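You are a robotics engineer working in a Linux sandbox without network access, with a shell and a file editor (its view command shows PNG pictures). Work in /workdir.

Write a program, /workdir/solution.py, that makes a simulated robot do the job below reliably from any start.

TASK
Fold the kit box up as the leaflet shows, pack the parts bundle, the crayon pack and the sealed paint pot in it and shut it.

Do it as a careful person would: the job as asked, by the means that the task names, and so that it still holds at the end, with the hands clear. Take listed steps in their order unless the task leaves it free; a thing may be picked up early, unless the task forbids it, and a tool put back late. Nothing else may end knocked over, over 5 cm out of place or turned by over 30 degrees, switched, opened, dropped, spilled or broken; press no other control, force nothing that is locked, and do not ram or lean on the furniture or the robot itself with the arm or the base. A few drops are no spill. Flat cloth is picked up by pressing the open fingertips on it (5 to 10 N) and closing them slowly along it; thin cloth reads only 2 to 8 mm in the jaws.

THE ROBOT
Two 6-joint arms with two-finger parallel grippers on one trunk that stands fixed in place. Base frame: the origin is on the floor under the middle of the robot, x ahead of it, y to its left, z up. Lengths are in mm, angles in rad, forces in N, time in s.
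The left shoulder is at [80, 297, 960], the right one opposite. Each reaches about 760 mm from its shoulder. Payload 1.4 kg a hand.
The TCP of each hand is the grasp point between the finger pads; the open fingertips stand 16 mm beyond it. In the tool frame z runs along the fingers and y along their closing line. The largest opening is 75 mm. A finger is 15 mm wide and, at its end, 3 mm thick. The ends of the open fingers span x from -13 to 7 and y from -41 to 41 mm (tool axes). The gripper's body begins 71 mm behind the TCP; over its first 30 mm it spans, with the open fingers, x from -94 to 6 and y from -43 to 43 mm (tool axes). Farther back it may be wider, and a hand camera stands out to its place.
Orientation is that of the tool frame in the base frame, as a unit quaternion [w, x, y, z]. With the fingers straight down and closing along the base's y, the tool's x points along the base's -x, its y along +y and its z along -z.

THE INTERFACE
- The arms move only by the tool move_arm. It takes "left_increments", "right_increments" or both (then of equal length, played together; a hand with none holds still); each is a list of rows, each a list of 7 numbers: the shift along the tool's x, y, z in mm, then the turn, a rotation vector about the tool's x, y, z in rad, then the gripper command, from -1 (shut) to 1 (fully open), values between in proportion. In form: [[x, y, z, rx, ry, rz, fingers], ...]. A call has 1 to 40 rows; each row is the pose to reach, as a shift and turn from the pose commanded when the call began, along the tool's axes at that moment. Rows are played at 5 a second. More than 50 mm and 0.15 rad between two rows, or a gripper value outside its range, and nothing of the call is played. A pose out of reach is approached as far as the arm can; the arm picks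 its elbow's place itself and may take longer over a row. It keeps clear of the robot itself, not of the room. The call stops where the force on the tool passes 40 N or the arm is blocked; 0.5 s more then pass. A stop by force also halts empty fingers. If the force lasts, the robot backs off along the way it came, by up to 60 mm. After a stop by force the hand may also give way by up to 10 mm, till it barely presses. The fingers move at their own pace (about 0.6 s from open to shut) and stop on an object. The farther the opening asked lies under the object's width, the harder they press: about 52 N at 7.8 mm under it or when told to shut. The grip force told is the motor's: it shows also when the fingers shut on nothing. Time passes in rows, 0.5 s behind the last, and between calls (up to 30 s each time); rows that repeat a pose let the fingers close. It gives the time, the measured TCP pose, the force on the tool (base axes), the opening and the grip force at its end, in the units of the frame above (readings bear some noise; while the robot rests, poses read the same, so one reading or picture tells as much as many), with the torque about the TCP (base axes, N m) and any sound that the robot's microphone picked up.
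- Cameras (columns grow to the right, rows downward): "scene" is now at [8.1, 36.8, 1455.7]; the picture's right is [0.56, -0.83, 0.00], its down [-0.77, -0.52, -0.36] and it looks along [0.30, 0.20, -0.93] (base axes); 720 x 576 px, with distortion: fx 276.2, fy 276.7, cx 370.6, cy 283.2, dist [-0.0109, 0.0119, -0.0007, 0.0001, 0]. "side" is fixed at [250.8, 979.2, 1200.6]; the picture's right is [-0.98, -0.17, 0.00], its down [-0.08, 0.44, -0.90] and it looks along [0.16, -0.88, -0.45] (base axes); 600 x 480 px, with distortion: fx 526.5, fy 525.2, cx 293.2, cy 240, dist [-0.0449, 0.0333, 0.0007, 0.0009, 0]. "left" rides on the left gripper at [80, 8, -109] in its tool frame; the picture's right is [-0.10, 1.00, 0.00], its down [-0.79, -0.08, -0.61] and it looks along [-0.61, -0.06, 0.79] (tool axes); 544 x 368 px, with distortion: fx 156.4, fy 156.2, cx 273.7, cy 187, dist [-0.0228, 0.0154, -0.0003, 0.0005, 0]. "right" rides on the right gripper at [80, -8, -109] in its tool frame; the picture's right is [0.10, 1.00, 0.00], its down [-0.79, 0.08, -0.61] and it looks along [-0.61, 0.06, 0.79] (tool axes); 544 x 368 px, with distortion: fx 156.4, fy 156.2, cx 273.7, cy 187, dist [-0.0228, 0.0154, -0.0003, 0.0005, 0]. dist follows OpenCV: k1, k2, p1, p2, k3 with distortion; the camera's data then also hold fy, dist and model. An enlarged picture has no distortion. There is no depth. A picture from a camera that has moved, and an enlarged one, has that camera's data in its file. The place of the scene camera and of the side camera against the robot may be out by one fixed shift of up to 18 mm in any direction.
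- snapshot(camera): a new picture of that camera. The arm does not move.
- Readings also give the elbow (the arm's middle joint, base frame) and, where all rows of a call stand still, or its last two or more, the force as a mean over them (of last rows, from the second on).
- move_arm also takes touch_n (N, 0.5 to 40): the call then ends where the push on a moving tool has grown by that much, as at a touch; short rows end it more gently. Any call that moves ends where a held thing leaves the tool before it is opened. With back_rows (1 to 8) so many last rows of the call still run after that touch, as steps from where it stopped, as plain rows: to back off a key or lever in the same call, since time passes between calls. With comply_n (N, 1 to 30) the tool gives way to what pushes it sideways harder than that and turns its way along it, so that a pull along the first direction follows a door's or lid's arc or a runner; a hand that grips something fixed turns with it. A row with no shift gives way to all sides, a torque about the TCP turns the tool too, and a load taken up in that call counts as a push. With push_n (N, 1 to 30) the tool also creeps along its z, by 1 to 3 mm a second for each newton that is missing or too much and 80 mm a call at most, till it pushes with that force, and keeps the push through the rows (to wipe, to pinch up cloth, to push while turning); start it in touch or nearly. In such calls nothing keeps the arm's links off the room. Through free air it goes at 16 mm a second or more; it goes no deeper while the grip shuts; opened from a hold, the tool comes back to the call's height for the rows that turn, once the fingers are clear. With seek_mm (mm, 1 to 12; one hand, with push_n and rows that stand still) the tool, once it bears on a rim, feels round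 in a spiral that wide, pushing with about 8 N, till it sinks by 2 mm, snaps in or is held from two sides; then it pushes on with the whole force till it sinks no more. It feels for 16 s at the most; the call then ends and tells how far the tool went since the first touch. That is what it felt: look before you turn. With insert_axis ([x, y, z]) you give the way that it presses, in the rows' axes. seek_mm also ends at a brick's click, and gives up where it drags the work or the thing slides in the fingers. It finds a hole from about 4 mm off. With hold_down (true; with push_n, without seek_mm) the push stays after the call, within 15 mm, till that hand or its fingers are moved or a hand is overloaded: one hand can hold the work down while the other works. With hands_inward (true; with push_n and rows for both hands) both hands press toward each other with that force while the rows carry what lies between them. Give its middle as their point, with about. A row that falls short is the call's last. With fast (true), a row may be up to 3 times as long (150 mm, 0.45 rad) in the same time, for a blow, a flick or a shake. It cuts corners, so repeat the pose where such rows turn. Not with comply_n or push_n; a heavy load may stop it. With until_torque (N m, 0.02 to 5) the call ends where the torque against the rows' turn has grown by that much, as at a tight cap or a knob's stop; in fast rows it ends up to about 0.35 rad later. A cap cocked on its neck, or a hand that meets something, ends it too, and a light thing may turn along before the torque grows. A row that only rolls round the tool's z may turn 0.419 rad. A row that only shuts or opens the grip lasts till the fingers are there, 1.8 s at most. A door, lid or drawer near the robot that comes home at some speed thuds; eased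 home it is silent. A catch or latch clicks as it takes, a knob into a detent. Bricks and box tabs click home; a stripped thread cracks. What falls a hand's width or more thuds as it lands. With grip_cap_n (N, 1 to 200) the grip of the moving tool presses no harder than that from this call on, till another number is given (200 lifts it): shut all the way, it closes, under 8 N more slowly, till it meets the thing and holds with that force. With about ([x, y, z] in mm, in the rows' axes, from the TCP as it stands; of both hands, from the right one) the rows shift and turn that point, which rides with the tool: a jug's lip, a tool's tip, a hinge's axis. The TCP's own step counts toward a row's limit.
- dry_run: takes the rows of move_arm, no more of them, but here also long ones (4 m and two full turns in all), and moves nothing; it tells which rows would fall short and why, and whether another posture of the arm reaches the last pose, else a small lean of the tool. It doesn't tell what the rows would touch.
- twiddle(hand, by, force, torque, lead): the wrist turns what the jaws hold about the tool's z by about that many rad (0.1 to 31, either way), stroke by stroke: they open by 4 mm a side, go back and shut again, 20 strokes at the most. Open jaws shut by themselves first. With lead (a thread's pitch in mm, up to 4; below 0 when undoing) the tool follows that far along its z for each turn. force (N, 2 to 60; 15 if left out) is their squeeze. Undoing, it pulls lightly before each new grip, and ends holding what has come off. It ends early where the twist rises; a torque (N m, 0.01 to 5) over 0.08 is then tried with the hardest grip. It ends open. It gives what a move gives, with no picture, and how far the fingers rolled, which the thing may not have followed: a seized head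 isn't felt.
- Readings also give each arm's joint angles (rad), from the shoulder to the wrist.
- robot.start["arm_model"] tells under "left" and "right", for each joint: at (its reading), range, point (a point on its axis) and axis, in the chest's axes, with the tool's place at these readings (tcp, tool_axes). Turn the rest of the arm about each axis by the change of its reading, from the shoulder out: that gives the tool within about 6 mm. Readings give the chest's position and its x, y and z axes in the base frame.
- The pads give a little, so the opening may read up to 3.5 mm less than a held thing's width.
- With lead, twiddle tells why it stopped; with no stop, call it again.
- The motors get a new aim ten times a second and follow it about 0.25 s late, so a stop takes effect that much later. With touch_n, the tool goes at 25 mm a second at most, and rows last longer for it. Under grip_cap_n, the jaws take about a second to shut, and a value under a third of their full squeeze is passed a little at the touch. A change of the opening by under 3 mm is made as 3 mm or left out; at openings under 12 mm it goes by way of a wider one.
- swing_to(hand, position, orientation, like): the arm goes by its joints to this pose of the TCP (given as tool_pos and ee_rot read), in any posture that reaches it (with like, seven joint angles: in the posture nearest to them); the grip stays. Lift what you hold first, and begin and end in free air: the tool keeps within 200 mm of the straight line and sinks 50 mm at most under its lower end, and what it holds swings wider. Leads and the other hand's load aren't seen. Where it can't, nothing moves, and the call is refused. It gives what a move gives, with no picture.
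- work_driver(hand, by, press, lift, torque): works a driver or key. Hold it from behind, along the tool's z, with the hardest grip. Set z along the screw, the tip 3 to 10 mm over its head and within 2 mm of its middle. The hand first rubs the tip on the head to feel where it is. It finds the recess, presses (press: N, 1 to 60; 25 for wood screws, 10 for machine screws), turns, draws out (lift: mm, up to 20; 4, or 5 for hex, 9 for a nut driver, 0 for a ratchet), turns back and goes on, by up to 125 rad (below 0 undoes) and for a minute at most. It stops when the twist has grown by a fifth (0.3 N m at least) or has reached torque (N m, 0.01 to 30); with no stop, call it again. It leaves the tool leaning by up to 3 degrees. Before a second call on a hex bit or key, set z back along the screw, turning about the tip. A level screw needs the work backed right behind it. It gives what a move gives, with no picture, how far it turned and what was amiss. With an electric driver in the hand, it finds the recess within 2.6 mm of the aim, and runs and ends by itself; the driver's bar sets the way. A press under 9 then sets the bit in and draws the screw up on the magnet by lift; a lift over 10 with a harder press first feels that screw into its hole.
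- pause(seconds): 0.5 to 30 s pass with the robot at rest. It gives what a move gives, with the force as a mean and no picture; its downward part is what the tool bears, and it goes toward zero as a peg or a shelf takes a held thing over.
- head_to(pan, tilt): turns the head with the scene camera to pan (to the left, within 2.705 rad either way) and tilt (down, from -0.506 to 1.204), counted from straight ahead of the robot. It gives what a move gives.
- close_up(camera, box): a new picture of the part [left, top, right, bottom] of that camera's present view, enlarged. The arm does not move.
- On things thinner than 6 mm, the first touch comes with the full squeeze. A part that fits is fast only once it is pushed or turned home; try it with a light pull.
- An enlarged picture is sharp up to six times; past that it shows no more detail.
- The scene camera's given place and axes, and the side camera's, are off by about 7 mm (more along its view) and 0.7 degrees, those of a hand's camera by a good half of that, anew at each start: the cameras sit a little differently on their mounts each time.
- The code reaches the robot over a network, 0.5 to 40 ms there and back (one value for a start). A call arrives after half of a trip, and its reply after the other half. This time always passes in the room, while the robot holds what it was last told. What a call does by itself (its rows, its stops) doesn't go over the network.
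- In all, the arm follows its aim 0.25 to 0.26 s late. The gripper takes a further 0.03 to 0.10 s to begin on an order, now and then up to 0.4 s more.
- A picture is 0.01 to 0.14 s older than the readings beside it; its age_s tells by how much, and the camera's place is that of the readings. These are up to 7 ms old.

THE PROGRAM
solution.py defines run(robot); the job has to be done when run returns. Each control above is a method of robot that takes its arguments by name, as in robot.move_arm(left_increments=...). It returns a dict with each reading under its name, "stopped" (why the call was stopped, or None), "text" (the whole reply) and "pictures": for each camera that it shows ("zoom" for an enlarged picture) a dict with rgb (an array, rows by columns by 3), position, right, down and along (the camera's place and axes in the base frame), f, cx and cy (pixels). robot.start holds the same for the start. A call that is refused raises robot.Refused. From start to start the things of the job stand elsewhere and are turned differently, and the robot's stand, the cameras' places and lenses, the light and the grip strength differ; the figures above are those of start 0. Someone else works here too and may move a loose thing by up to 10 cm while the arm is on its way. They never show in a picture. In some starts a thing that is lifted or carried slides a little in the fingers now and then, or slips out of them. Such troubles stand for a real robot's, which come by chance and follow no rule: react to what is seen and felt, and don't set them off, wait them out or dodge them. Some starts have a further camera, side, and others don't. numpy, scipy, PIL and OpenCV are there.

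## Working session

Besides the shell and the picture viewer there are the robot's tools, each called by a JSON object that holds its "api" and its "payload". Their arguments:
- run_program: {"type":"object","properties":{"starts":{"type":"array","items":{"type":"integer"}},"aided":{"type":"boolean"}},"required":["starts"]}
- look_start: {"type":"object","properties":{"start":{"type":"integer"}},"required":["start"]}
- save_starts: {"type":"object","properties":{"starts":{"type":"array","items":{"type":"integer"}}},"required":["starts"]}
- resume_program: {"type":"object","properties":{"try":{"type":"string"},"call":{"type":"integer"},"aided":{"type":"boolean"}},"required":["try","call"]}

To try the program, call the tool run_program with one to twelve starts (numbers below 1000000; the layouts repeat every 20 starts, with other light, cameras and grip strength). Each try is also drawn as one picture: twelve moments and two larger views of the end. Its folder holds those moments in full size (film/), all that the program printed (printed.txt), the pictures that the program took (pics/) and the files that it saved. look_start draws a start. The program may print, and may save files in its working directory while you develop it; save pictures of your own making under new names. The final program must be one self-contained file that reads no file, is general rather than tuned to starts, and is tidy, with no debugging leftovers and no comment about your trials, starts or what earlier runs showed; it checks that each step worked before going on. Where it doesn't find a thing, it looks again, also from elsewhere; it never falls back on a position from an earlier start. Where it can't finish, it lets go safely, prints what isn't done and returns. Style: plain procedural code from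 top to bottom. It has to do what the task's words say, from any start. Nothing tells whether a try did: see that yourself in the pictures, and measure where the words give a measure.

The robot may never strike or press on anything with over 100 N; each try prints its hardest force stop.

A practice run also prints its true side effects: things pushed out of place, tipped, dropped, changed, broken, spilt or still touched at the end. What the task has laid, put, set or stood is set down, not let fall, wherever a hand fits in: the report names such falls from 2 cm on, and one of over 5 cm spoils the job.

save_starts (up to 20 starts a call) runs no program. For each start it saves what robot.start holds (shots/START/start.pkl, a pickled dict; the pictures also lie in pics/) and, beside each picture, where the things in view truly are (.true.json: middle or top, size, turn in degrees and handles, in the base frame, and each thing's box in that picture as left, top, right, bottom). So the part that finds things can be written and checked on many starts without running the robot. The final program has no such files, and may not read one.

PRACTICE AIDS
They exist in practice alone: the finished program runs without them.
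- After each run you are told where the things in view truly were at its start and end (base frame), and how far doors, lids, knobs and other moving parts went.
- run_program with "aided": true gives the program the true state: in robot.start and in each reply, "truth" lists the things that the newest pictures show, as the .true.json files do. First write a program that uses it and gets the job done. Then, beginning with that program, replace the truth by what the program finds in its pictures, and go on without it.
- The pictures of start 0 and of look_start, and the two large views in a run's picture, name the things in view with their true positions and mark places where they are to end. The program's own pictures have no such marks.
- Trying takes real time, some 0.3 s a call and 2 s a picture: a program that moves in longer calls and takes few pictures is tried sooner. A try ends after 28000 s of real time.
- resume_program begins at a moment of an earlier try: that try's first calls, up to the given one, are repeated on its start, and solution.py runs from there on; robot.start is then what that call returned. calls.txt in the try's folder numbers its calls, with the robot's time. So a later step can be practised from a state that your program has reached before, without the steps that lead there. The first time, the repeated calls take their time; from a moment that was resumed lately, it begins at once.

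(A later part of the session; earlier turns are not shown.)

View /workdir/pics/m.png

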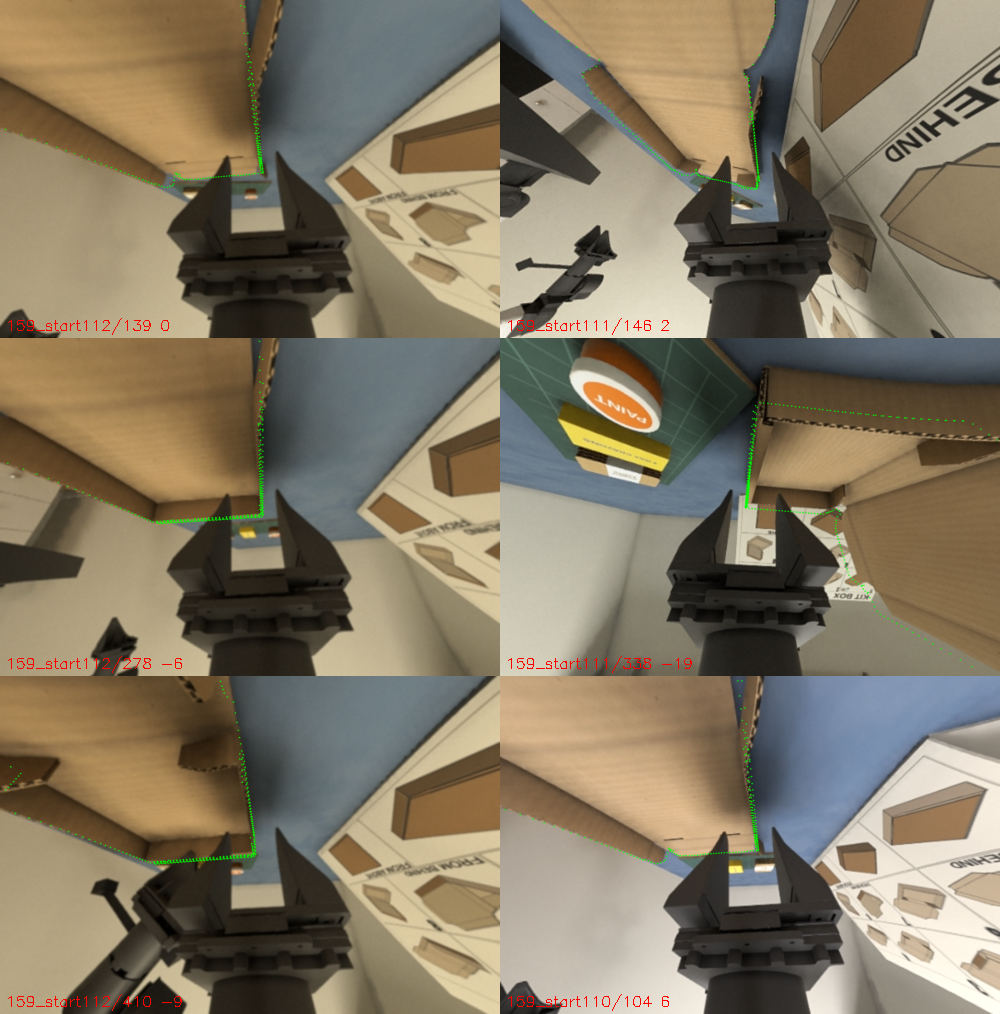

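```bash
cd /workdir; wc -l core.py see.py dev.py job.py pack.py; cat core.py
```

```text
  329 core.py
  432 see.py
   65 dev.py
  636 job.py
  209 pack.py
 1671 total
import re

import numpy as np
import cv2
from scipy.ndimage import map_coordinates
from scipy.optimize import least_squares
from scipy.spatial.transform import Rotation

HANDS = ("left", "right")
X, Y, Z = np.eye(3)

# The arm: lengths in mm, joint limits, and how its soft joints behave.
SIGN = {"left": -1, "right": 1}
BASE = {"left": np.array([60.0, 300, 960]), "right": np.array([60.0, -300, 960])}
LOW = np.array([-2.583, -1.536, 0.035, -1.536, 0.035, -2.059])
HIGH = np.array([3.019, 2.059, 3.054, 1.536, 3.107, 2.059])
UPPER, FORE, BEND, WRIST, TCP_X, TCP_Z = 264.0, 252.25, 0.2402, 74.0, 44.1, 166.4
STIFF = np.array([80.0, 80, 80, 10, 10, 10])
TIP = np.array([0.0, 0, 16])
PARKED, DRAWN_IN = {"left": -1.3, "right": -0.5}, (0, 1.7, 1.3, 1.57, 0)
# Balls (middle in the tool's frame, radius) that hold a hand, and the front edge (x, z) of the shelf that bears the arms.
HAND_BALLS = np.array([(-44, 0, -95, 48), (-44, 0, -166, 45), (80, 8, -109, 36), (0, 0, 0, 25)])
SHELF = (160, 862)
TABLE = 740.0

S = {}


class Stuck(Exception):
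    """A step could not be done."""


def unit(v):
    return np.asarray(v, float) / np.linalg.norm(v)


def rot(v):
    return Rotation.from_rotvec(v).as_matrix()


def rotvec(R):
    return Rotation.from_matrix(R).as_rotvec()


def heading(deg):
    return np.array([np.cos(np.radians(deg)), np.sin(np.radians(deg)), 0])


def axes(camera, lean=0.0, toward=0.0):
    """Tool axes: fingers down, camera on the side `camera`, the hand leaning toward `toward` (degrees)."""
    x = heading(camera)
    return rot(np.radians(lean) * heading(toward + 90)) @ np.column_stack([x, np.cross(-Z, x), -Z])


def chain(hand, q):
    """TCP, tool axes, and a point and the axis of each joint."""
    s = SIGN[hand]
    out = heading(np.degrees(s * q[0]))
    side = np.cross(Z, out)
    pitch = q[1] + q[2] + q[3]
    upper, fore, wrist, x0 = (np.sin(a) * out + np.cos(a) * Z
                              for a in (q[1], q[1] + q[2] - BEND, pitch, pitch + np.pi / 2))
    points = BASE[hand] + np.cumsum([0 * Z, 20 * out, UPPER * upper, FORE * fore, WRIST * wrist, 0 * Z], axis=0)
    z = np.sin(q[4]) * wrist + s * np.cos(q[4]) * side
    x = np.cos(q[5]) * x0 + s * np.sin(q[5]) * np.cross(z, x0)
    R = np.column_stack([x, np.cross(z, x), z])
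    return points[4] + TCP_X * x + TCP_Z * z, R, points, np.array([s * Z, side, side, side, s * x0, s * z])


def solve(hand, p, R):
    """Joint angles for a pose or an array of poses, and the room left to the nearest limit (below 0: out of reach)."""
    s, dot = SIGN[hand], lambda a, b: (a * b).sum(axis=-1)
    x, z = R[..., 0], R[..., 2]
    w = p - TCP_X * x - TCP_Z * z - BASE[hand]
    swing = np.arctan2(w[..., 1], w[..., 0])
    out = np.stack([np.cos(swing), np.sin(swing), 0 * swing], axis=-1)
    pitch = np.arctan2(dot(z, out), z[..., 2]) % (2 * np.pi)
    yaw = np.arcsin(np.clip(np.cross(out, z)[..., 2], -1, 1))
    x0 = np.cos(pitch)[..., None] * out - np.sin(pitch)[..., None] * Z
    roll = np.arctan2(dot(x, np.cross(z, x0)), dot(x, x0))
    a, b = dot(w, out) - 20 - WRIST * np.sin(pitch), w[..., 2] - WRIST * np.cos(pitch)
    span = np.hypot(a, b)
    elbow = np.arccos(np.clip((span ** 2 - UPPER ** 2 - FORE ** 2) / (2 * UPPER * FORE), -1, 0.98))
    shoulder = np.arctan2(a, b) - np.arctan2(FORE * np.sin(elbow), UPPER + FORE * np.cos(elbow))
    q = np.stack([s * swing, shoulder, elbow + BEND, pitch - shoulder - elbow - BEND, np.pi / 2 - s * yaw, s * roll], axis=-1)
    motor = q - S["offset"][hand]
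    return q, np.minimum(np.minimum(motor - LOW, HIGH - motor).min(axis=-1), (UPPER + FORE - 8 - span) / 100)


def drag(q):
    """How far each joint trails its aim, and how far it sags."""
    out = np.clip(q[1], 0, 0.95)
    return (np.radians([0.26, 0.55 + 0.65 * out, 0.55, 0.65, 0.46, 0.4]),
            np.radians([0, 0.45 * out ** 2, 0.13, 0, 0, 0]))


def read_joints(hand):
    return np.delete(S["reply"][hand + "_joint angles"], 2)


def true_joints(hand):
    return read_joints(hand) + S["offset"][hand]


def to_base(p, R):
    RB, tB = S["box"]
    return tB + RB @ p, RB @ R


def to_box(p, R):
    RB, tB = S["box"]
    return RB.T @ (p - tB), RB.T @ R


def where(hand, point=TIP):
    """Where a point of the tool is, in the box's frame."""
    p, R = to_box(*chain(hand, true_joints(hand))[:2])
    return p + R @ point


def anchor(hand):
    """Give the arm an absolute aim at the place where it is, so that later steps are known exactly."""
    q = np.clip(read_joints(hand), LOW + 0.02, HIGH - 0.02)
    p, R = chain(hand, q)[:2]
    try:
        S["reply"] = S["robot"].swing_to(hand=hand, position=p.tolist(),
                                         orientation=np.roll(Rotation.from_matrix(R).as_quat(), 1).tolist())
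        S["aim"][hand] = q
    except S["robot"].Refused:
        print("   ! anchor refused", hand)  #dev
        S["aim"].setdefault(hand, q)
    S["goal"][hand] = q + S["offset"][hand]
    S["load"][hand] = np.zeros(6)
    S["lead"][hand] = np.zeros(6)


def bridged(hand, rows):
    """The rows, with more put in between where a step would be too long."""
    last, result = S["aim"][hand], []
    for aim, opening in rows:
        (p0, R0), (p1, R1) = chain(hand, last)[:2], chain(hand, aim)[:2]
        parts = int(max(np.linalg.norm(p1 - p0) / 42, np.linalg.norm(rotvec(R0.T @ R1)) / 0.135)) + 1
        result += [(last + (aim - last) * k / parts, opening) for k in range(1, parts + 1)]
        last = aim
    return result


def send(aims, **options):
    """Play lists of (motor angles, opening), one list for each hand that moves."""
    S["let go"] = False
    while any(aims.values()):
        aims = {hand: bridged(hand, rows) for hand, rows in aims.items() if rows}
        count, call = min(40, max(map(len, aims.values()))), {}
        for hand, rows in aims.items():
            rows = (rows + rows[-1:] * count)[:count]
            p0, R0 = chain(hand, S["aim"][hand])[:2]
            call[hand + "_increments"] = []
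            for q, opening in rows:
                p, R = chain(hand, q)[:2]
                call[hand + "_increments"].append([*(R0.T @ (p - p0)).tolist(), *rotvec(R0.T @ R).tolist(),
                                                   float(np.clip(opening / 37.5 - 1, -1, 1))])
            S["aim"][hand], S["opening"][hand] = rows[-1]
        reply = S["reply"] = S["robot"].move_arm(**call, **options)
        S["clicks"] += reply["text"].count("click")
        S["lasttext"] = reply["text"]  #dev
        if "heard" in reply["text"]: print("   SOUND", [l for l in reply["text"].split("\n") if "heard" in l])  #dev
        stopped, short = reply["stopped"], [hand for hand in aims if hand + " hand out of reach" in reply["text"]]
        if stopped or short:
            print("   !", stopped and stopped[:75], [l[55:330] for l in reply["text"].split("\n") if "out of reach" in l])  #dev
            meant = {key: dict(S[key]) for key in ("goal", "load", "lead")}
            for hand in (aims if stopped else short):
                del S["aim"][hand]
                anchor(hand)
            if short or "left the tool" not in stopped:
                raise Stuck(stopped or "out of reach")
            S.update(meant, **{"let go": True})
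            count = min([count] + [int(row) for row in re.findall(r"row (\d+)", stopped)])
            aims = {hand: rows + rows[-1:] for hand, rows in aims.items()}
        aims = {hand: rows[count:] for hand, rows in aims.items()}


def motor_rows(hand, goals):
    """Motor aims for (true angles, torques, opening): each joint is led by its drag and by its load."""
    rows = []
    for q, load, opening in goals:
        band, sag = drag(q)
        S["lead"][hand] = np.clip(S["lead"][hand] + 6 * (q - S["goal"][hand]), -band, band)
        S["goal"][hand], S["load"][hand] = q, load
        aim = np.clip(q - S["offset"][hand] + S["lead"][hand] - sag + load / STIFF, LOW + 0.01, HIGH - 0.01)
        aim[2] = max(aim[2], BEND + 0.15)
        rows.append((aim, opening))
    return rows


def pose_joints(hand, p, R, point=TIP):
    return solve(hand, *to_base(np.asarray(p, float) - R @ point, R))


def step(p, R=None, opening=None, point=TIP, push=(0, 0, 0), pace=25.0, wait=0, firm=1.0):
    """One leg of a path: that point of the tool goes straight to p (box frame), pushing with `push` N, or with as much
    as the soft joints can give; `firm` raises that bound."""
    return dict(p=np.asarray(p, float), R=R, opening=opening, point=np.asarray(point, float),
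                push=np.asarray(push, float), pace=pace, wait=wait, firm=firm)


def levers(hand, q, point):
    """The torque (N m) at each joint for a push of 1 N along each of the box's axes, at that point of the tool."""
    tcp, R, points, spins = chain(hand, q)
    return np.cross(spins, tcp + R @ point - points) @ S["box"][0] / 1000


def path_goals(hand, legs):
    goals = []
    q, load0, opening0 = S["goal"][hand], S["load"][hand], S["opening"][hand]
    for leg in legs:
        p0, R0 = to_box(*chain(hand, q)[:2])
        p0 = p0 + R0 @ leg["point"]
        R1 = R0 if leg["R"] is None else leg["R"]
        opening = opening0 if leg["opening"] is None else leg["opening"]
        q1, room = pose_joints(hand, leg["p"], R1, leg["point"])
        if room < -0.03:
            print("   !", leg["p"].round(), q1.round(2), S["box"][1])  #dev
            raise Stuck(f"the {hand} hand can't reach its work")
        load = levers(hand, q1, leg["point"]) @ leg["push"]
        (tcp, R), bent = chain(hand, q1)[:2], chain(hand, q1 + load / STIFF)
        strain = max(np.linalg.norm(bent[0] - tcp) / 108, np.linalg.norm(rotvec(R.T @ bent[1])) / 0.345)
        load *= S["firmness"] / max(1, strain / leg["firm"])
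        turn = rotvec(R0.T @ R1)
        span = max(np.linalg.norm(leg["p"] - p0), 200 * np.linalg.norm(turn), 100 * np.abs((load - load0) / STIFF).max())
        count = max(1, int(np.ceil(span / leg["pace"])))
        for k in range(1, count + 1):
            s = k / count
            q = pose_joints(hand, p0 + (leg["p"] - p0) * s, R0 @ rot(turn * s), leg["point"])[0]
            goals.append((q, load0 + (load - load0) * s, opening))
        goals += goals[-1:] * leg["wait"]
        load0, opening0 = load, opening
    return goals


def follow(hand, *legs, **options):
    return send({hand: motor_rows(hand, path_goals(hand, legs))}, **options)


def move(hand, p, R=None, opening=None, point=TIP, push=(0, 0, 0), pace=25.0, wait=0, **options):
    return follow(hand, step(p, R, opening, point, push, pace, wait), **options)


def swing(hand, *postures, opening=None):
    """Go through these true joint angles, joint by joint."""
    q0, goals = S["goal"][hand], []
    for q in postures:
        count = int(np.abs((q - q0) * [1.6, 1.4, 1.2, 1, 1, 1]).max() / 0.12) + 1
        goals += [(q, np.zeros(6), S["opening"][hand] if opening is None else opening) for q in np.linspace(q0, q, count + 1)[1:]]
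        q0 = q
    send({hand: motor_rows(hand, goals)})


def settle(hand, within=0.8):
    """In free air: lead each joint on until the tool is where it was sent."""
    for _ in range(3):
        miss = S["goal"][hand] - true_joints(hand)
        (p0, R0), (p1, R1) = chain(hand, S["goal"][hand])[:2], chain(hand, true_joints(hand))[:2]
        if np.linalg.norm(p1 - p0) < within and np.linalg.norm(rotvec(R0.T @ R1)) < within / 120:
            break
        band, sag = drag(S["goal"][hand])
        lag = S["aim"][hand] + sag - read_joints(hand)
        lead = np.where(miss * lag > 0, np.maximum(np.abs(lag), 0.8 * band), 0.9 * band) * np.sign(miss)
        lead = np.where(np.abs(miss) < 0.0013, 0.5 * lag, lead)
        S["lead"][hand] = np.clip(lead, -1.6 * band, 1.6 * band)
        aim = np.clip(S["goal"][hand] - S["offset"][hand] + S["lead"][hand] - sag, LOW + 0.01, HIGH - 0.01)
        send({hand: [(aim, S["opening"][hand])] * 2})


def width(hand):
    return S["reply"][hand + "_width"]


def aimed(hand, **more):
    """The leg that keeps the hand where it was last sent."""
    p, R = to_box(*chain(hand, S["goal"][hand])[:2])
    return step(p + R @ TIP, R, **more)


def backed(leg, by, **more):
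    """That leg, drawn back along the fingers."""
    return dict(leg, p=leg["p"] - by * leg["R"][:, 2], **more)


def toward_shoulder(hand, p):
    """Heading (degrees) and distance from a point of the box's frame to the arm's base."""
    d = to_box(BASE[hand], np.eye(3))[0] - p
    return np.degrees(np.arctan2(d[1], d[0])), np.hypot(d[0], d[1])


def eased(hand, leg, z):
    """The joints for a leg at height z, leaned and drawn toward the shoulder as far as it takes to get there."""
    back, p = toward_shoulder(hand, leg["p"])[0], np.array([*leg["p"][:2], z])
    ways = [pose_joints(hand, p + max(0, k - 9) * 12 * heading(back),
                        rot(np.radians(4 * min(k, 9)) * heading(back + 90)) @ leg["R"], leg["point"]) for k in range(24)]
    return max(ways, key=lambda way: min(way[1], 0.04))[0]


def lift(hand, height=75):
    leg = aimed(hand)
    swing(hand, *[eased(hand, leg, min(z, height)) for z in np.arange(leg["p"][2] + 40, height + 30, 40)])


def travel(hand, leg, height=75):
    """Up, over at that height, and down to that leg."""
    lift(hand, height)
    anchor(hand)
    q = eased(hand, leg, max(leg["p"][2], height))
    swing(hand, *[np.array([q[0], *DRAWN_IN])] * int(abs(q[0] - S["goal"][hand][0]) > 0.9), q, opening=leg["opening"])
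    follow(hand, dict(leg, push=np.zeros(3), pace=25.0, wait=1))


def park(hand):
    if np.abs(S["goal"][hand] - [PARKED[hand], *DRAWN_IN]).max() > 0.15:
        lift(hand)
        anchor(hand)
        swing(hand, np.array([S["goal"][hand][0], *DRAWN_IN]), np.array([PARKED[hand], *DRAWN_IN]))


def wake(robot):
    S.update(robot=robot, reply=robot.start, aim={}, goal={}, load={}, lead={}, eye={}, angle={}, clicks=0, holds=False, firmness=1.0,
             failures=0, offset={hand: np.zeros(6) for hand in HANDS}, opening={hand: 75.0 for hand in HANDS},
             box=(np.eye(3), np.array([0, 0, TABLE])))
    for hand in HANDS:
        anchor(hand)
```

```bash
cd /workdir; cat see.py
```

```text
from core import *
told = lambda *a: S.get('told', lambda *a: None)(*a)  #dev

# The kit box in its own frame (u across, v toward the lid), measured flat: each panel's parent, a point
# of its hinge, the heading in which it lies from that hinge, and its outline.
CARD, SIDE = 2.7, 37.2


def mirrored(outline):
    return [(-u, v) for u, v in outline[::-1]]


def both(outline):
    return outline + mirrored(outline)


PANELS = {
    "base": (None, (0, 0), 0, both([(94.3, -81.5), (94.3, 81.5)])),
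    "front wall": ("base", (0, -81.5), -90, both([(95.4, -118.7), (95.4, -87), (94.3, -81.5)])),
    "wall top": ("front wall", (0, -118.7), -90, both([(91, -125.4), (91.4, -118.7)])),
    "inner wall": ("wall top", (0, -125.4), -90,
                   both([(34.3, -160), (36, -162.8), (67.9, -162.8), (69.3, -160), (88.5, -160), (91, -125.4)])),
    "back wall": ("base", (0, 81.5), 90, both([(94.3, 81.5), (94.3, 118.5)])),
    "lid": ("back wall", (0, 118.5), 90, both([(90.3, 118.5), (90.3, 271.8)])),
    "flap": ("lid", (0, 271.8), 90, both([(84.8, 271.8), (73.4, 301.4)])),
}
for name, parent, (u, v), lies, outline in (
        ("side", "base", (94, 0), 0, [(94, -79), (131.2, -79), (131.2, 79), (94, 79)]),
        ("front ear", "side", (113, -78.1), -90, [(97.4, -78.1), (97.4, -125.2), (119, -125.2), (129.4, -105.4), (129.4, -78.1)]),
        ("back ear", "side", (113, 78.1), 90, [(129.4, 78.1), (129.4, 103.1), (119, 123), (97.7, 123), (97.7, 78.1)]),
        ("wing", "lid", (89.4, 195), 0,
         [(89.4, 125.3), (99, 128.9), (109.5, 140.3), (118.9, 157.5), (118.9, 254.5), (89.4, 266.1)])):
    PANELS["right " + name] = (parent.replace("side", "right side"), (u, v), lies, outline)
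    PANELS["left " + name] = (parent.replace("side", "left side"), (-u, v), 180 - lies, mirrored(outline))

CELL = 4
HEAD_DOUBT = (18, 0.012)

# The table's tint, and the tints of all that lies on it against the table's.
BLUE = (-0.145, -0.14, 4.9)
TINTS = {"table": (0, 0), "board": (-0.03, 0.26), "white": (0.165, 0.2), "card": (0.315, 0.44),
         "yellow": (0.22, 0.9), "orange": (0.75, 0.65)}


def tray_pose(tilt, rise=0):
    """Rotation and shift of the tray, tipped back by `tilt`, with the back wall rising by `rise` from the lid (degrees)."""
    R, wall = rot(-np.radians(tilt) * X), rot(-np.radians(rise) * X)
    return R, [0, 118.5, CARD / 2] - 37 * wall @ Y - R @ [0, 81.5, CARD / 2]


def panel_pose(name, angles):
    """Rotation and shift that take a panel from the flat blank to where these hinge angles (degrees) put it."""
    parent, (u, v), lies, _ = PANELS[name]
    if parent is None:
        return tray_pose(angles.get("tilt", 0), max(0, angles.get("tilt", 0) - max(0, angles.get("back wall", 0))))
    R0, t0 = panel_pose(parent, angles)
    R, hinge = rot(np.radians(angles.get(name, 0)) * heading(lies - 90)), np.array([u, v, CARD / 2])
    return R0 @ R, t0 + R0 @ (hinge - R @ hinge)


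def project(cam, points):
    d = np.asarray(points, float) - cam["position"]
    depth = np.maximum(d @ cam["along"], 1.0)
    x, y = d @ cam["right"] / depth, d @ cam["down"] / depth
    k1, k2, p1, p2, k3 = cam.get("dist", np.zeros(5))
    r2 = np.minimum(x * x + y * y, 6.0)
    k = 1 + r2 * (k1 + r2 * (k2 + r2 * k3))
    x, y = x * k + 2 * p1 * x * y + p2 * (r2 + 2 * x * x), y * k + 2 * p2 * x * y + p1 * (r2 + 2 * y * y)
    return np.stack([cam["cx"] + cam["f"] * x, cam["cy"] + cam.get("fy", cam["f"]) * y], axis=-1)


def carried(cam, R, t):
    """The camera's data after the rigid motion x -> R x + t."""
    return dict(cam, position=R @ cam["position"] + t, **{k: R @ cam[k] for k in ("right", "down", "along")})


def hand_picture(hand, box=None):
    """A picture of the hand's camera, with the camera's data in the tool's frame."""
    robot = S["robot"]
    cam = robot.close_up(camera=hand, box=box)["pictures"]["zoom"] if box else robot.snapshot(camera=hand)["pictures"][hand]
    p, R = chain(hand, read_joints(hand))[:2]
    cam = carried(cam, R.T, -R.T @ p)
    return dict(cam, position=S["eye"].get(hand, cam["position"]))


def in_box_frame(hand, cam):
    p, R = to_box(*chain(hand, true_joints(hand))[:2])
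    return carried(cam, R, p)


def find_eye(hand):
    """Place the hand's camera against the fingers, from the open fingertips seen over the card."""
    cam = hand_picture(hand, [194, 122, 354, 230])
    half = S["reply"][hand + "_width"] / 2 + 0.85
    tips, seen = np.array([[5, -half, 16], [5, half, 16]]), []
    along, across = np.meshgrid(np.arange(-18, 16, 0.125), np.arange(-16, 16, 0.125), indexing="ij")
    for tip in tips:
        at = project(cam, tip)
        up = unit(at - project(cam, tip + [0, np.sign(tip[1]) * 1.5, -15])) * cam["f"] / 145
        side = np.array([-up[1], up[0]])
        grid = at + along[..., None] * up + across[..., None] * side
        patch = map_coordinates(cam["rgb"][..., 0].astype(np.float32), [grid[..., 1], grid[..., 0]], order=1)
        patch = cv2.GaussianBlur(patch, (0, 0), 1.5)
        dark = (patch < np.percentile(patch, [3, 70]).mean()).astype(np.uint8)
        count, labels = cv2.connectedComponents(cv2.morphologyEx(dark, cv2.MORPH_OPEN, np.ones((9, 9))))
        finger = labels == 1 + np.argmax(np.bincount(labels[:16].ravel(), minlength=count + 1)[1:])
        top = np.nonzero(finger.any(axis=1))[0].max(initial=12)
        middle = np.nonzero(finger[top - 10:top - 4])[1].mean()
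        seen.append(at + along[top, 0] * up + (middle * 0.125 - 16) * side)
    fit = least_squares(lambda d: (project(cam, tips - d) - seen).ravel(), np.zeros(3))
    if np.abs(fit.fun).max() * 145 / cam["f"] < 1.2 and np.abs(fit.x).max() < 16:
        S["eye"][hand] = cam["position"] + fit.x


def silhouette(cam, angles):
    """Points on the box's outline as this camera sees it: their panels, flat places and edge directions."""
    mask = np.zeros(cam["rgb"].shape[:2], np.uint8)
    names, places, ways = [], [], []
    for name, (_, _, _, outline) in PANELS.items():
        R, t = panel_pose(name, angles)
        eye, flat, ring = R.T @ (cam["position"] - t), np.pad(outline, ((0, 0), (0, 1))), []
        for a, b in zip(flat, np.roll(flat, -1, axis=0)):
            length, across = np.linalg.norm(b - a), np.cross(b - a, Z)
            rim_shows = across @ (eye - a) * (across @ (a - flat.mean(axis=0))) > 0
            a, b = np.array([a, b]) + CARD * Z * ((eye[2] > 0) != rim_shows)
            ring += list(np.linspace(a, b, int(length / 20) + 2))
            for s in np.linspace(3, length - 3, int(length / 6)) if length > 12 else []:
                names.append(name), places.append(a + (b - a) * s / length), ways.append((b - a) / length)
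        cv2.fillPoly(mask, [np.clip(project(cam, np.array(ring) @ R.T + t), -4000, 4000).round().astype(np.int32)], 1)
    names, places, ways = np.array(names), np.array(places), np.array(ways)
    points = folded(names, places, angles)
    at = project(cam, points)
    way = project(cam, folded(names, places + ways, angles)) - at
    normal = way[:, ::-1] * [1, -1] / np.maximum(np.linalg.norm(way, axis=1, keepdims=True), 1e-6)
    reach = 2 + 3 * cam["f"] / np.linalg.norm(points - cam["position"], axis=1, keepdims=True)
    ahead, behind = (map_coordinates(mask, (at + s * reach * normal).T[::-1], order=0, cval=1) for s in (1, -1))
    keep = (ahead != behind) & ((points - cam["position"]) @ cam["along"] > 30)
    return names[keep], places[keep], (ways * np.where(ahead, -1, 1)[:, None])[keep]


def folded(names, places, angles):
    points = np.empty_like(places)
    for name in set(names):
        R, t = panel_pose(name, angles)
        points[names == name] = places[names == name] @ R.T + t
    return points


def fit_box(cam, angles, unknown=(), doubt=(1.2, 0.008)):
    """Fit the box's outline to the edges of the card in a picture; folded hinges may be a little off, unknown ones far,
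    and the camera's height and tilt by `doubt`.

    Gives the box's turn and shift, its hinge angles, and a count of the outline's points that lie on an edge."""
    picture = cv2.GaussianBlur(cam["rgb"].astype(np.float32), (0, 0), 0.7)
    brown = cv2.morphologyEx(picture[..., 0] - picture[..., 2], cv2.MORPH_CLOSE, np.ones((5, 5)))
    free = [name for name in PANELS if name in unknown or angles.get(name, 0)]
    x = np.zeros(6 + len(free))
    spread = np.array([40, 40, *doubt, doubt[1], 0.2] + [0.3 if name in unknown else 0.04 for name in free])

    def state(x):
        R = rot(x[3:6])
        return carried(cam, R.T, -R.T @ x[:3]), {**angles, **{n: angles.get(n, 0) + np.degrees(a) for n, a in zip(free, x[6:])}}

    def pixels(x, places):
        view, now = state(x)
        return project(view, folded(names, places, now))

    for reach in (24, 12, 6, 3, 2):
        view, now = state(x)
        names, places, ways = silhouette(view, now)
        if len(names) < 8:
            return rot(x[3:6]), x[:3], now, 0
        at = pixels(x, places)
        way = pixels(x, places + ways) - at
        normal = way[:, ::-1] * [1, -1] / np.linalg.norm(way, axis=1, keepdims=True)
        scale = cam["f"] / ((folded(names, places, now) - view["position"]) @ view["along"])
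        half = max(3, int(reach * np.median(scale)))
        steps = np.arange(-half - 2, half + 2.1, 0.5)
        profile = map_coordinates(brown, (at[:, None] + normal[:, None] * steps[:, None]).T[::-1], order=1, cval=np.nan).T
        drop, steps = np.nan_to_num(profile[:, :-4] - profile[:, 4:]), steps[2:-2]
        best = np.clip(np.argmax(drop * (1 - 0.3 * np.abs(steps) / half), axis=1), 1, len(steps) - 2)
        before, peak, after = (drop[np.arange(len(best)), best + k] for k in (-1, 0, 1))
        fine = np.clip(0.25 * (before - after) / np.minimum(before - 2 * peak + after, -1e-6), -0.5, 0.5)
        edge = at + normal * (steps[best] + fine)[:, None]
        for _ in range(4):
            at = pixels(x, places)
            miss = ((edge - at) * normal).sum(axis=1)
            slope = np.array([((pixels(x + d, places) - at) * normal).sum(axis=1) * 1e4 for d in np.eye(len(x)) * 1e-4]).T
            weight = (peak > 22) / (1 + (miss / (scale * max(0.6, reach / 3))) ** 2) ** 2 / max(1.0, reach / 3) ** 2
            stiff = np.diag(spread ** -2.0)
            x = x + np.linalg.solve(slope.T @ (slope * weight[:, None]) + stiff, slope.T @ (weight * miss) - stiff @ x)
    good = (peak > 22) & (np.abs(miss) < np.maximum(scale, 0.8))
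    crowd = (np.linalg.norm(at[:, None] - at, axis=2) < 7 * scale[:, None]).sum(axis=1)
    share = np.minimum(1, 3 / crowd) * np.isfinite(profile).all(axis=1)
    return rot(x[3:6]), x[:3], state(x)[1], int(share @ np.where(good, 1, -0.25))


def top_view(cam, centre, half, height, cell):
    """The picture as seen from straight above on the plane at that height: rows along u, columns along v."""
    u, v = np.meshgrid(*[c + np.arange(-half, half, cell) for c in centre[:2]], indexing="ij")
    at = project(cam, np.stack([u, v, np.full(u.shape, height)], axis=-1)).astype(np.float32)
    return cv2.remap(cam["rgb"], at[..., 0], at[..., 1], cv2.INTER_LINEAR)


def tints(rgb):
    """Red over green, green over blue, and brightness, as logarithms."""
    r, g, b = np.log(cv2.GaussianBlur(rgb.astype(np.float32), (0, 0), 0.8) + 8).transpose(2, 0, 1)
    return np.stack([r - g, g - b, g], axis=-1)


def colours(cam, centre, half, height=0.0, cell=1, dimmest=0.1):
    """Which cells of the top view have each of the colours, judged against the table's blue, as is the dimmest white."""
    whole = tints(cam["rgb"]).reshape(-1, 3)
    blue = whole[(whole[:, 0] + whole[:, 1] < -0.2) & (whole[:, 1] < -0.02)]
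    tint = tints(top_view(cam, centre, half, height, cell)) - (np.median(blue, axis=0) if len(blue) > 500 else BLUE)
    nearest = np.linalg.norm(tint[..., None, :2] - list(TINTS.values()), axis=-1).argmin(axis=-1)
    return {name: (nearest == k) & (tint[..., 2] > (dimmest if name == "white" else -1.0)) for k, name in enumerate(TINTS)}


def corners(angles):
    """Each panel's corners, with the box folded to these angles."""
    return [np.pad(outline, ((0, 0), (0, 1))) @ R.T + t for name, (_, _, _, outline) in PANELS.items()
            for R, t in [panel_pose(name, angles)]]


def search_box(cam, angles, within, turns):
    """The turn and shift with which the box's outline best parts card from table, and how well it does."""
    half = 360
    seen = colours(cam, np.zeros(3), half + within, cell=CELL)
    image = np.float32(seen["card"]) - (seen["table"] | seen["board"])
    eye, band, found = cam["position"], np.ones((7, 7)), []
    for turn in np.radians(turns):
        mask = np.zeros((2 * half // CELL,) * 2, np.float32)
        for points in corners(angles):
            points = points @ rot(turn * Z).T
            flat = eye[:2] + (points - eye)[:, :2] * eye[2] / np.maximum(eye[2] - points[:, 2:], 0.3 * eye[2])
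            cv2.fillPoly(mask, [((flat[:, ::-1] + half) / CELL).round().astype(np.int32)], 1)
        match = cv2.matchTemplate(image, 2 * mask - cv2.erode(mask, band) - cv2.dilate(mask, band), cv2.TM_CCORR)
        found.append((match.max(), turn, *(np.array(np.unravel_index(match.argmax(), match.shape)) * CELL - within)))
    score, turn, u, v = max(found)
    return rot(turn * Z), np.array([u, v, 0.0]), score


def find_box(cam, angles, free=(), **more):
    """Fit the box where it is believed to be, and also where its colour is, in case it has been moved."""
    fit = fit_box(cam, angles, free, **more)
    R0, t0, _ = search_box(cam, angles, 120, range(-36, 37, 6))
    if np.linalg.norm(t0 - fit[1]) + 150 * np.linalg.norm(rotvec(R0.T @ fit[0])) > 18:
        R, t, found, count = fit_box(carried(cam, R0.T, -R0.T @ t0), angles, free, **more)
        if count > 1.15 * fit[3] + 5:
            return R0 @ R, t0 + R0 @ t, found, count
    return fit


def shift_box(R, t):
    RB, tB = S["box"]
    S["box"] = (RB @ rot(Z * rotvec(R)[2]), tB + RB @ (t * [1, 1, 0]))


def look(hand, *free, guesses=()):
    """Bring the box's place and these hinges' angles up to date from the hand's camera. Gives the first one's angle,
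    for which the fit also starts from the guesses."""
    picture = hand_picture(hand)
    R, t, angles, count = find_box(in_box_frame(hand, picture), S["angle"], free)
    fits = [(R, t, angles, count)]
    for guess in guesses:
        R1, t1, angles, count = fit_box(carried(in_box_frame(hand, picture), R.T, -R.T @ t), {**S["angle"], free[0]: guess}, free)
        fits.append((R @ R1, t + R @ t1, angles, count - 3))
    R, t, angles, count = max(fits, key=lambda fit: fit[3])
    told(hand, picture, free, guesses, fits)  #dev
    if count >= 15:
        shift_box(R, t)
        S["angle"] = angles
    elif free or not S["failures"]:
        raise Stuck("the box is not to be seen")
    return angles[free[0]] if free else None


def approach(hand, leg, height, *free, guesses=()):
    """Travel to that leg and look at the box, which may have been moved meanwhile."""
    travel(hand, leg, height)
    before = place()
    angle = look(hand, *free, guesses=guesses)
    if np.linalg.norm((place() - before) * [1, 1, 2]) > 30:
        raise Stuck("the box has moved")
    return angle


def scene_picture(box=None):
    """A picture of the head's camera, with the camera's data in the box's frame."""
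    robot = S["robot"]
    cam = robot.close_up(camera="scene", box=box)["pictures"]["zoom"] if box else robot.snapshot(camera="scene")["pictures"]["scene"]
    return in_scene_frame(cam)


def in_scene_frame(cam):
    RB, tB = S["box"]
    return carried(carried(cam, *S["head error"]), RB.T, -RB.T @ tB)


def spot_box():
    """With both arms parked, the head's camera finds the box anywhere before the robot. Gives the picture, and the
    box's pose as seen in it."""
    for hand in HANDS:
        park(hand)
    for pan in (0.15, 0.7, -0.4):
        S["reply"] = S["robot"].head_to(pan=pan, tilt=1.05)
        raw = S["robot"].snapshot(camera="scene")["pictures"]["scene"]
        S["box"] = (np.eye(3), np.array([400, 120, TABLE]))
        shift_box(*search_box(in_scene_frame(raw), S["angle"], 320, range(0, 360, 5))[:2])
        R, t, _, count = fit_box(in_scene_frame(raw), S["angle"], doubt=HEAD_DOUBT)
        pose = to_base(t, R)
        shift_box(R, t)
        if count >= 40:
            return raw, pose
    raise Stuck("the box is not to be seen")


def find_again():
    """With both arms parked, the head's camera finds the box near its last place."""
    for hand in HANDS:
        park(hand)
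    S["reply"] = S["robot"].head_to(pan=0.15, tilt=1.05)
    cam = scene_picture()
    R0, t0, _ = search_box(cam, S["angle"], 200, range(-60, 61, 4))
    R, t, _, count = fit_box(carried(cam, R0.T, -R0.T @ t0), S["angle"], doubt=(4, 0.008))
    print("  again", t0 + R0 @ t, count, np.degrees(rotvec(R0 @ R)[2]))  #dev
    if count >= 20:
        shift_box(R0 @ R, t0 + R0 @ t)


def map_table(raw):
    """Maps of the table: the distance to the leaflet and the board of goods, and the distance inside its edge."""
    seen = colours(carried(carried(raw, *S["head error"]), np.eye(3), -TABLE * Z), np.array([500, 0]), 700, cell=CELL)
    blank = np.zeros(seen["table"].shape, np.uint8)
    for points in corners({}):
        cv2.fillPoly(blank, [cells(S["box"][1] + points @ S["box"][0].T)[:, ::-1].round().astype(np.int32)], 1)
    blank[:int(cells(np.array([215, 0]))[0])] = 1
    blank = cv2.dilate(blank, np.ones((3, 3))) > 0
    things = np.uint8((seen["white"] | seen["board"] | seen["yellow"]) & ~blank)
    things = cv2.morphologyEx(cv2.morphologyEx(things, cv2.MORPH_OPEN, np.ones((3, 3))), cv2.MORPH_CLOSE, np.ones((9, 9)))
    table = cv2.morphologyEx(things | seen["table"] | blank, cv2.MORPH_CLOSE, np.ones((5, 5)))
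    depth = lambda mask: CELL * (cv2.distanceTransform(mask, cv2.DIST_L2, 5) - cv2.distanceTransform(1 - mask, cv2.DIST_L2, 5))
    S.update(clear=-depth(things), table=depth(table))


def cells(points):
    return (points[..., :2] - [-200, -700]) / CELL


def lookup(name, points):
    """A map's values at these points of the base frame."""
    return map_coordinates(S[name], np.moveaxis(cells(points), -1, 0), order=1, mode="nearest")


def fit_arms(looks, box):
    """The joints' offsets and the box's place that explain where the cameras saw the tools."""
    def misses(x):
        RB, rows = rot(Z * x[3]) @ box[0], []
        for hand, q, p, R in looks:
            p1, R1 = chain(hand, q + x[4:].reshape(2, 6)[HANDS.index(hand)])[:2]
            rows += [p1 - box[1] - x[:3] - RB @ p, 150 * rotvec(R1 @ (RB @ R).T)]
        return np.concatenate(rows + [x[:4] / [12, 12, 3, 0.03], x[4:] / np.tile([0.025, 0.03, 0.03, 0.04, 0.04, 0.06], 2)])

    fit = least_squares(misses, np.zeros(16), loss="soft_l1", f_scale=2.0)
    S["box"] = (rot(Z * fit.x[3]) @ box[0], box[1] + fit.x[:3])
    for hand, offset in zip(HANDS, fit.x[4:].reshape(2, 6)):
        S["goal"][hand] = S["goal"][hand] + offset - S["offset"][hand]
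        S["offset"][hand] = offset
    return np.abs(fit.fun[:-16]).max()


def calibrate():
    """Both hands look at the flat blank from several postures, which tells how arms and cameras differ from their readings."""
    S["head error"] = (np.eye(3), np.zeros(3))
    spot_box()
    box, looks, miss = S["box"], [], 0
    views = {"right": (((0, 0, 45), 0, 0, 0), ((-40, 40, 50), -50, 10, 60), ((0, -40, 45), 50, 10, -60)),
             "left": (((0, 0, 45), 0, 0, 0), ((-30, -30, 45), 60, 22, 150), ((40, -30, 45), -60, 22, -90),
                      ((10, 20, 50), -10, 25, 0))}
    for hand in ("right", "left"):
        for p, turn, lean, way in views[hand]:
            back, far = toward_shoulder(hand, p)
            R = rot(np.radians(lean) * heading(back + way + 90)) @ axes(back + turn, np.clip((far - 420) / 4, 0, 35), back)
            leg = step(p + max(0, far - 565) * heading(back), R, 75)
            if hand not in S["eye"] or not any(seen[0] == hand for seen in looks):
                travel(hand, leg)
            elif margins(hand, {0: [leg]}, place()[None]).min() > 0:
                follow(hand, dict(leg, wait=1))
            if hand not in S["eye"]:
                find_eye(hand)
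            R, t, _, count = find_box(in_box_frame(hand, hand_picture(hand)), {}, doubt=(7.5, 0.05))
            if count >= 50 and hand in S["eye"]:
                tcp, tool = to_box(*chain(hand, true_joints(hand))[:2])
                looks.append((hand, read_joints(hand), R.T @ (tcp - t), R.T @ tool))
                miss = fit_arms(looks, box)
            else:
                shift_box(R, t)
            print("  cal", hand[0], count, t, "%.1f" % miss, S["eye"].get(hand))  #dev
        park(hand)
    true = S["box"]
    raw, (t, R) = spot_box()
    if len(looks) < 5 or miss > 8 or np.linalg.norm(S["box"][1] - box[1]) + 150 * np.linalg.norm(rotvec(box[0].T @ S["box"][0])) > 10:
        raise Stuck("the looks at the blank don't agree")
    S["head error"], S["box"] = (true[0] @ R.T, true[1] - true[0] @ R.T @ t), true
    map_table(raw)


def place():
    """The box's x, y and heading (degrees)."""
    return np.array([*S["box"][1][:2], np.degrees(rotvec(S["box"][0])[2])])


def frames(places):
    return rot(np.radians(places[:, 2:]) * Z), np.column_stack([places[:, :2], np.full(len(places), S["box"][1][2])])


def margins(hand, options, places):
    """For each option's legs and each place of the box: the least room to the joints' limits, the robot's shelf and the
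    things on the table (rad, or 100 mm)."""
    (RB, tB), rooms = frames(places), []
    for legs in options.values():
        R = RB[:, None] @ [leg["R"] for leg in legs]
        tips = tB[:, None] + [leg["p"] for leg in legs] @ RB.swapaxes(1, 2)
        p = tips - np.einsum("nmij,mj->nmi", R, [leg["point"] for leg in legs])
        balls = p[:, :, None] + HAND_BALLS[:, :3] @ R.swapaxes(2, 3)
        gap = (np.hypot(*np.maximum(balls[..., ::2] - SHELF, 0).T).T - HAND_BALLS[:, 3]).min(axis=2)
        gap += [2 * leg["push"][2] for leg in legs]
        if "clear" in S:
            gap = np.minimum(gap, lookup("clear", tips) + 0.6 * (tips[..., 2] - TABLE) - 8)
        rooms.append(np.minimum(solve(hand, p, R)[1], gap / 100).min(axis=1))
    return np.array(rooms)
```

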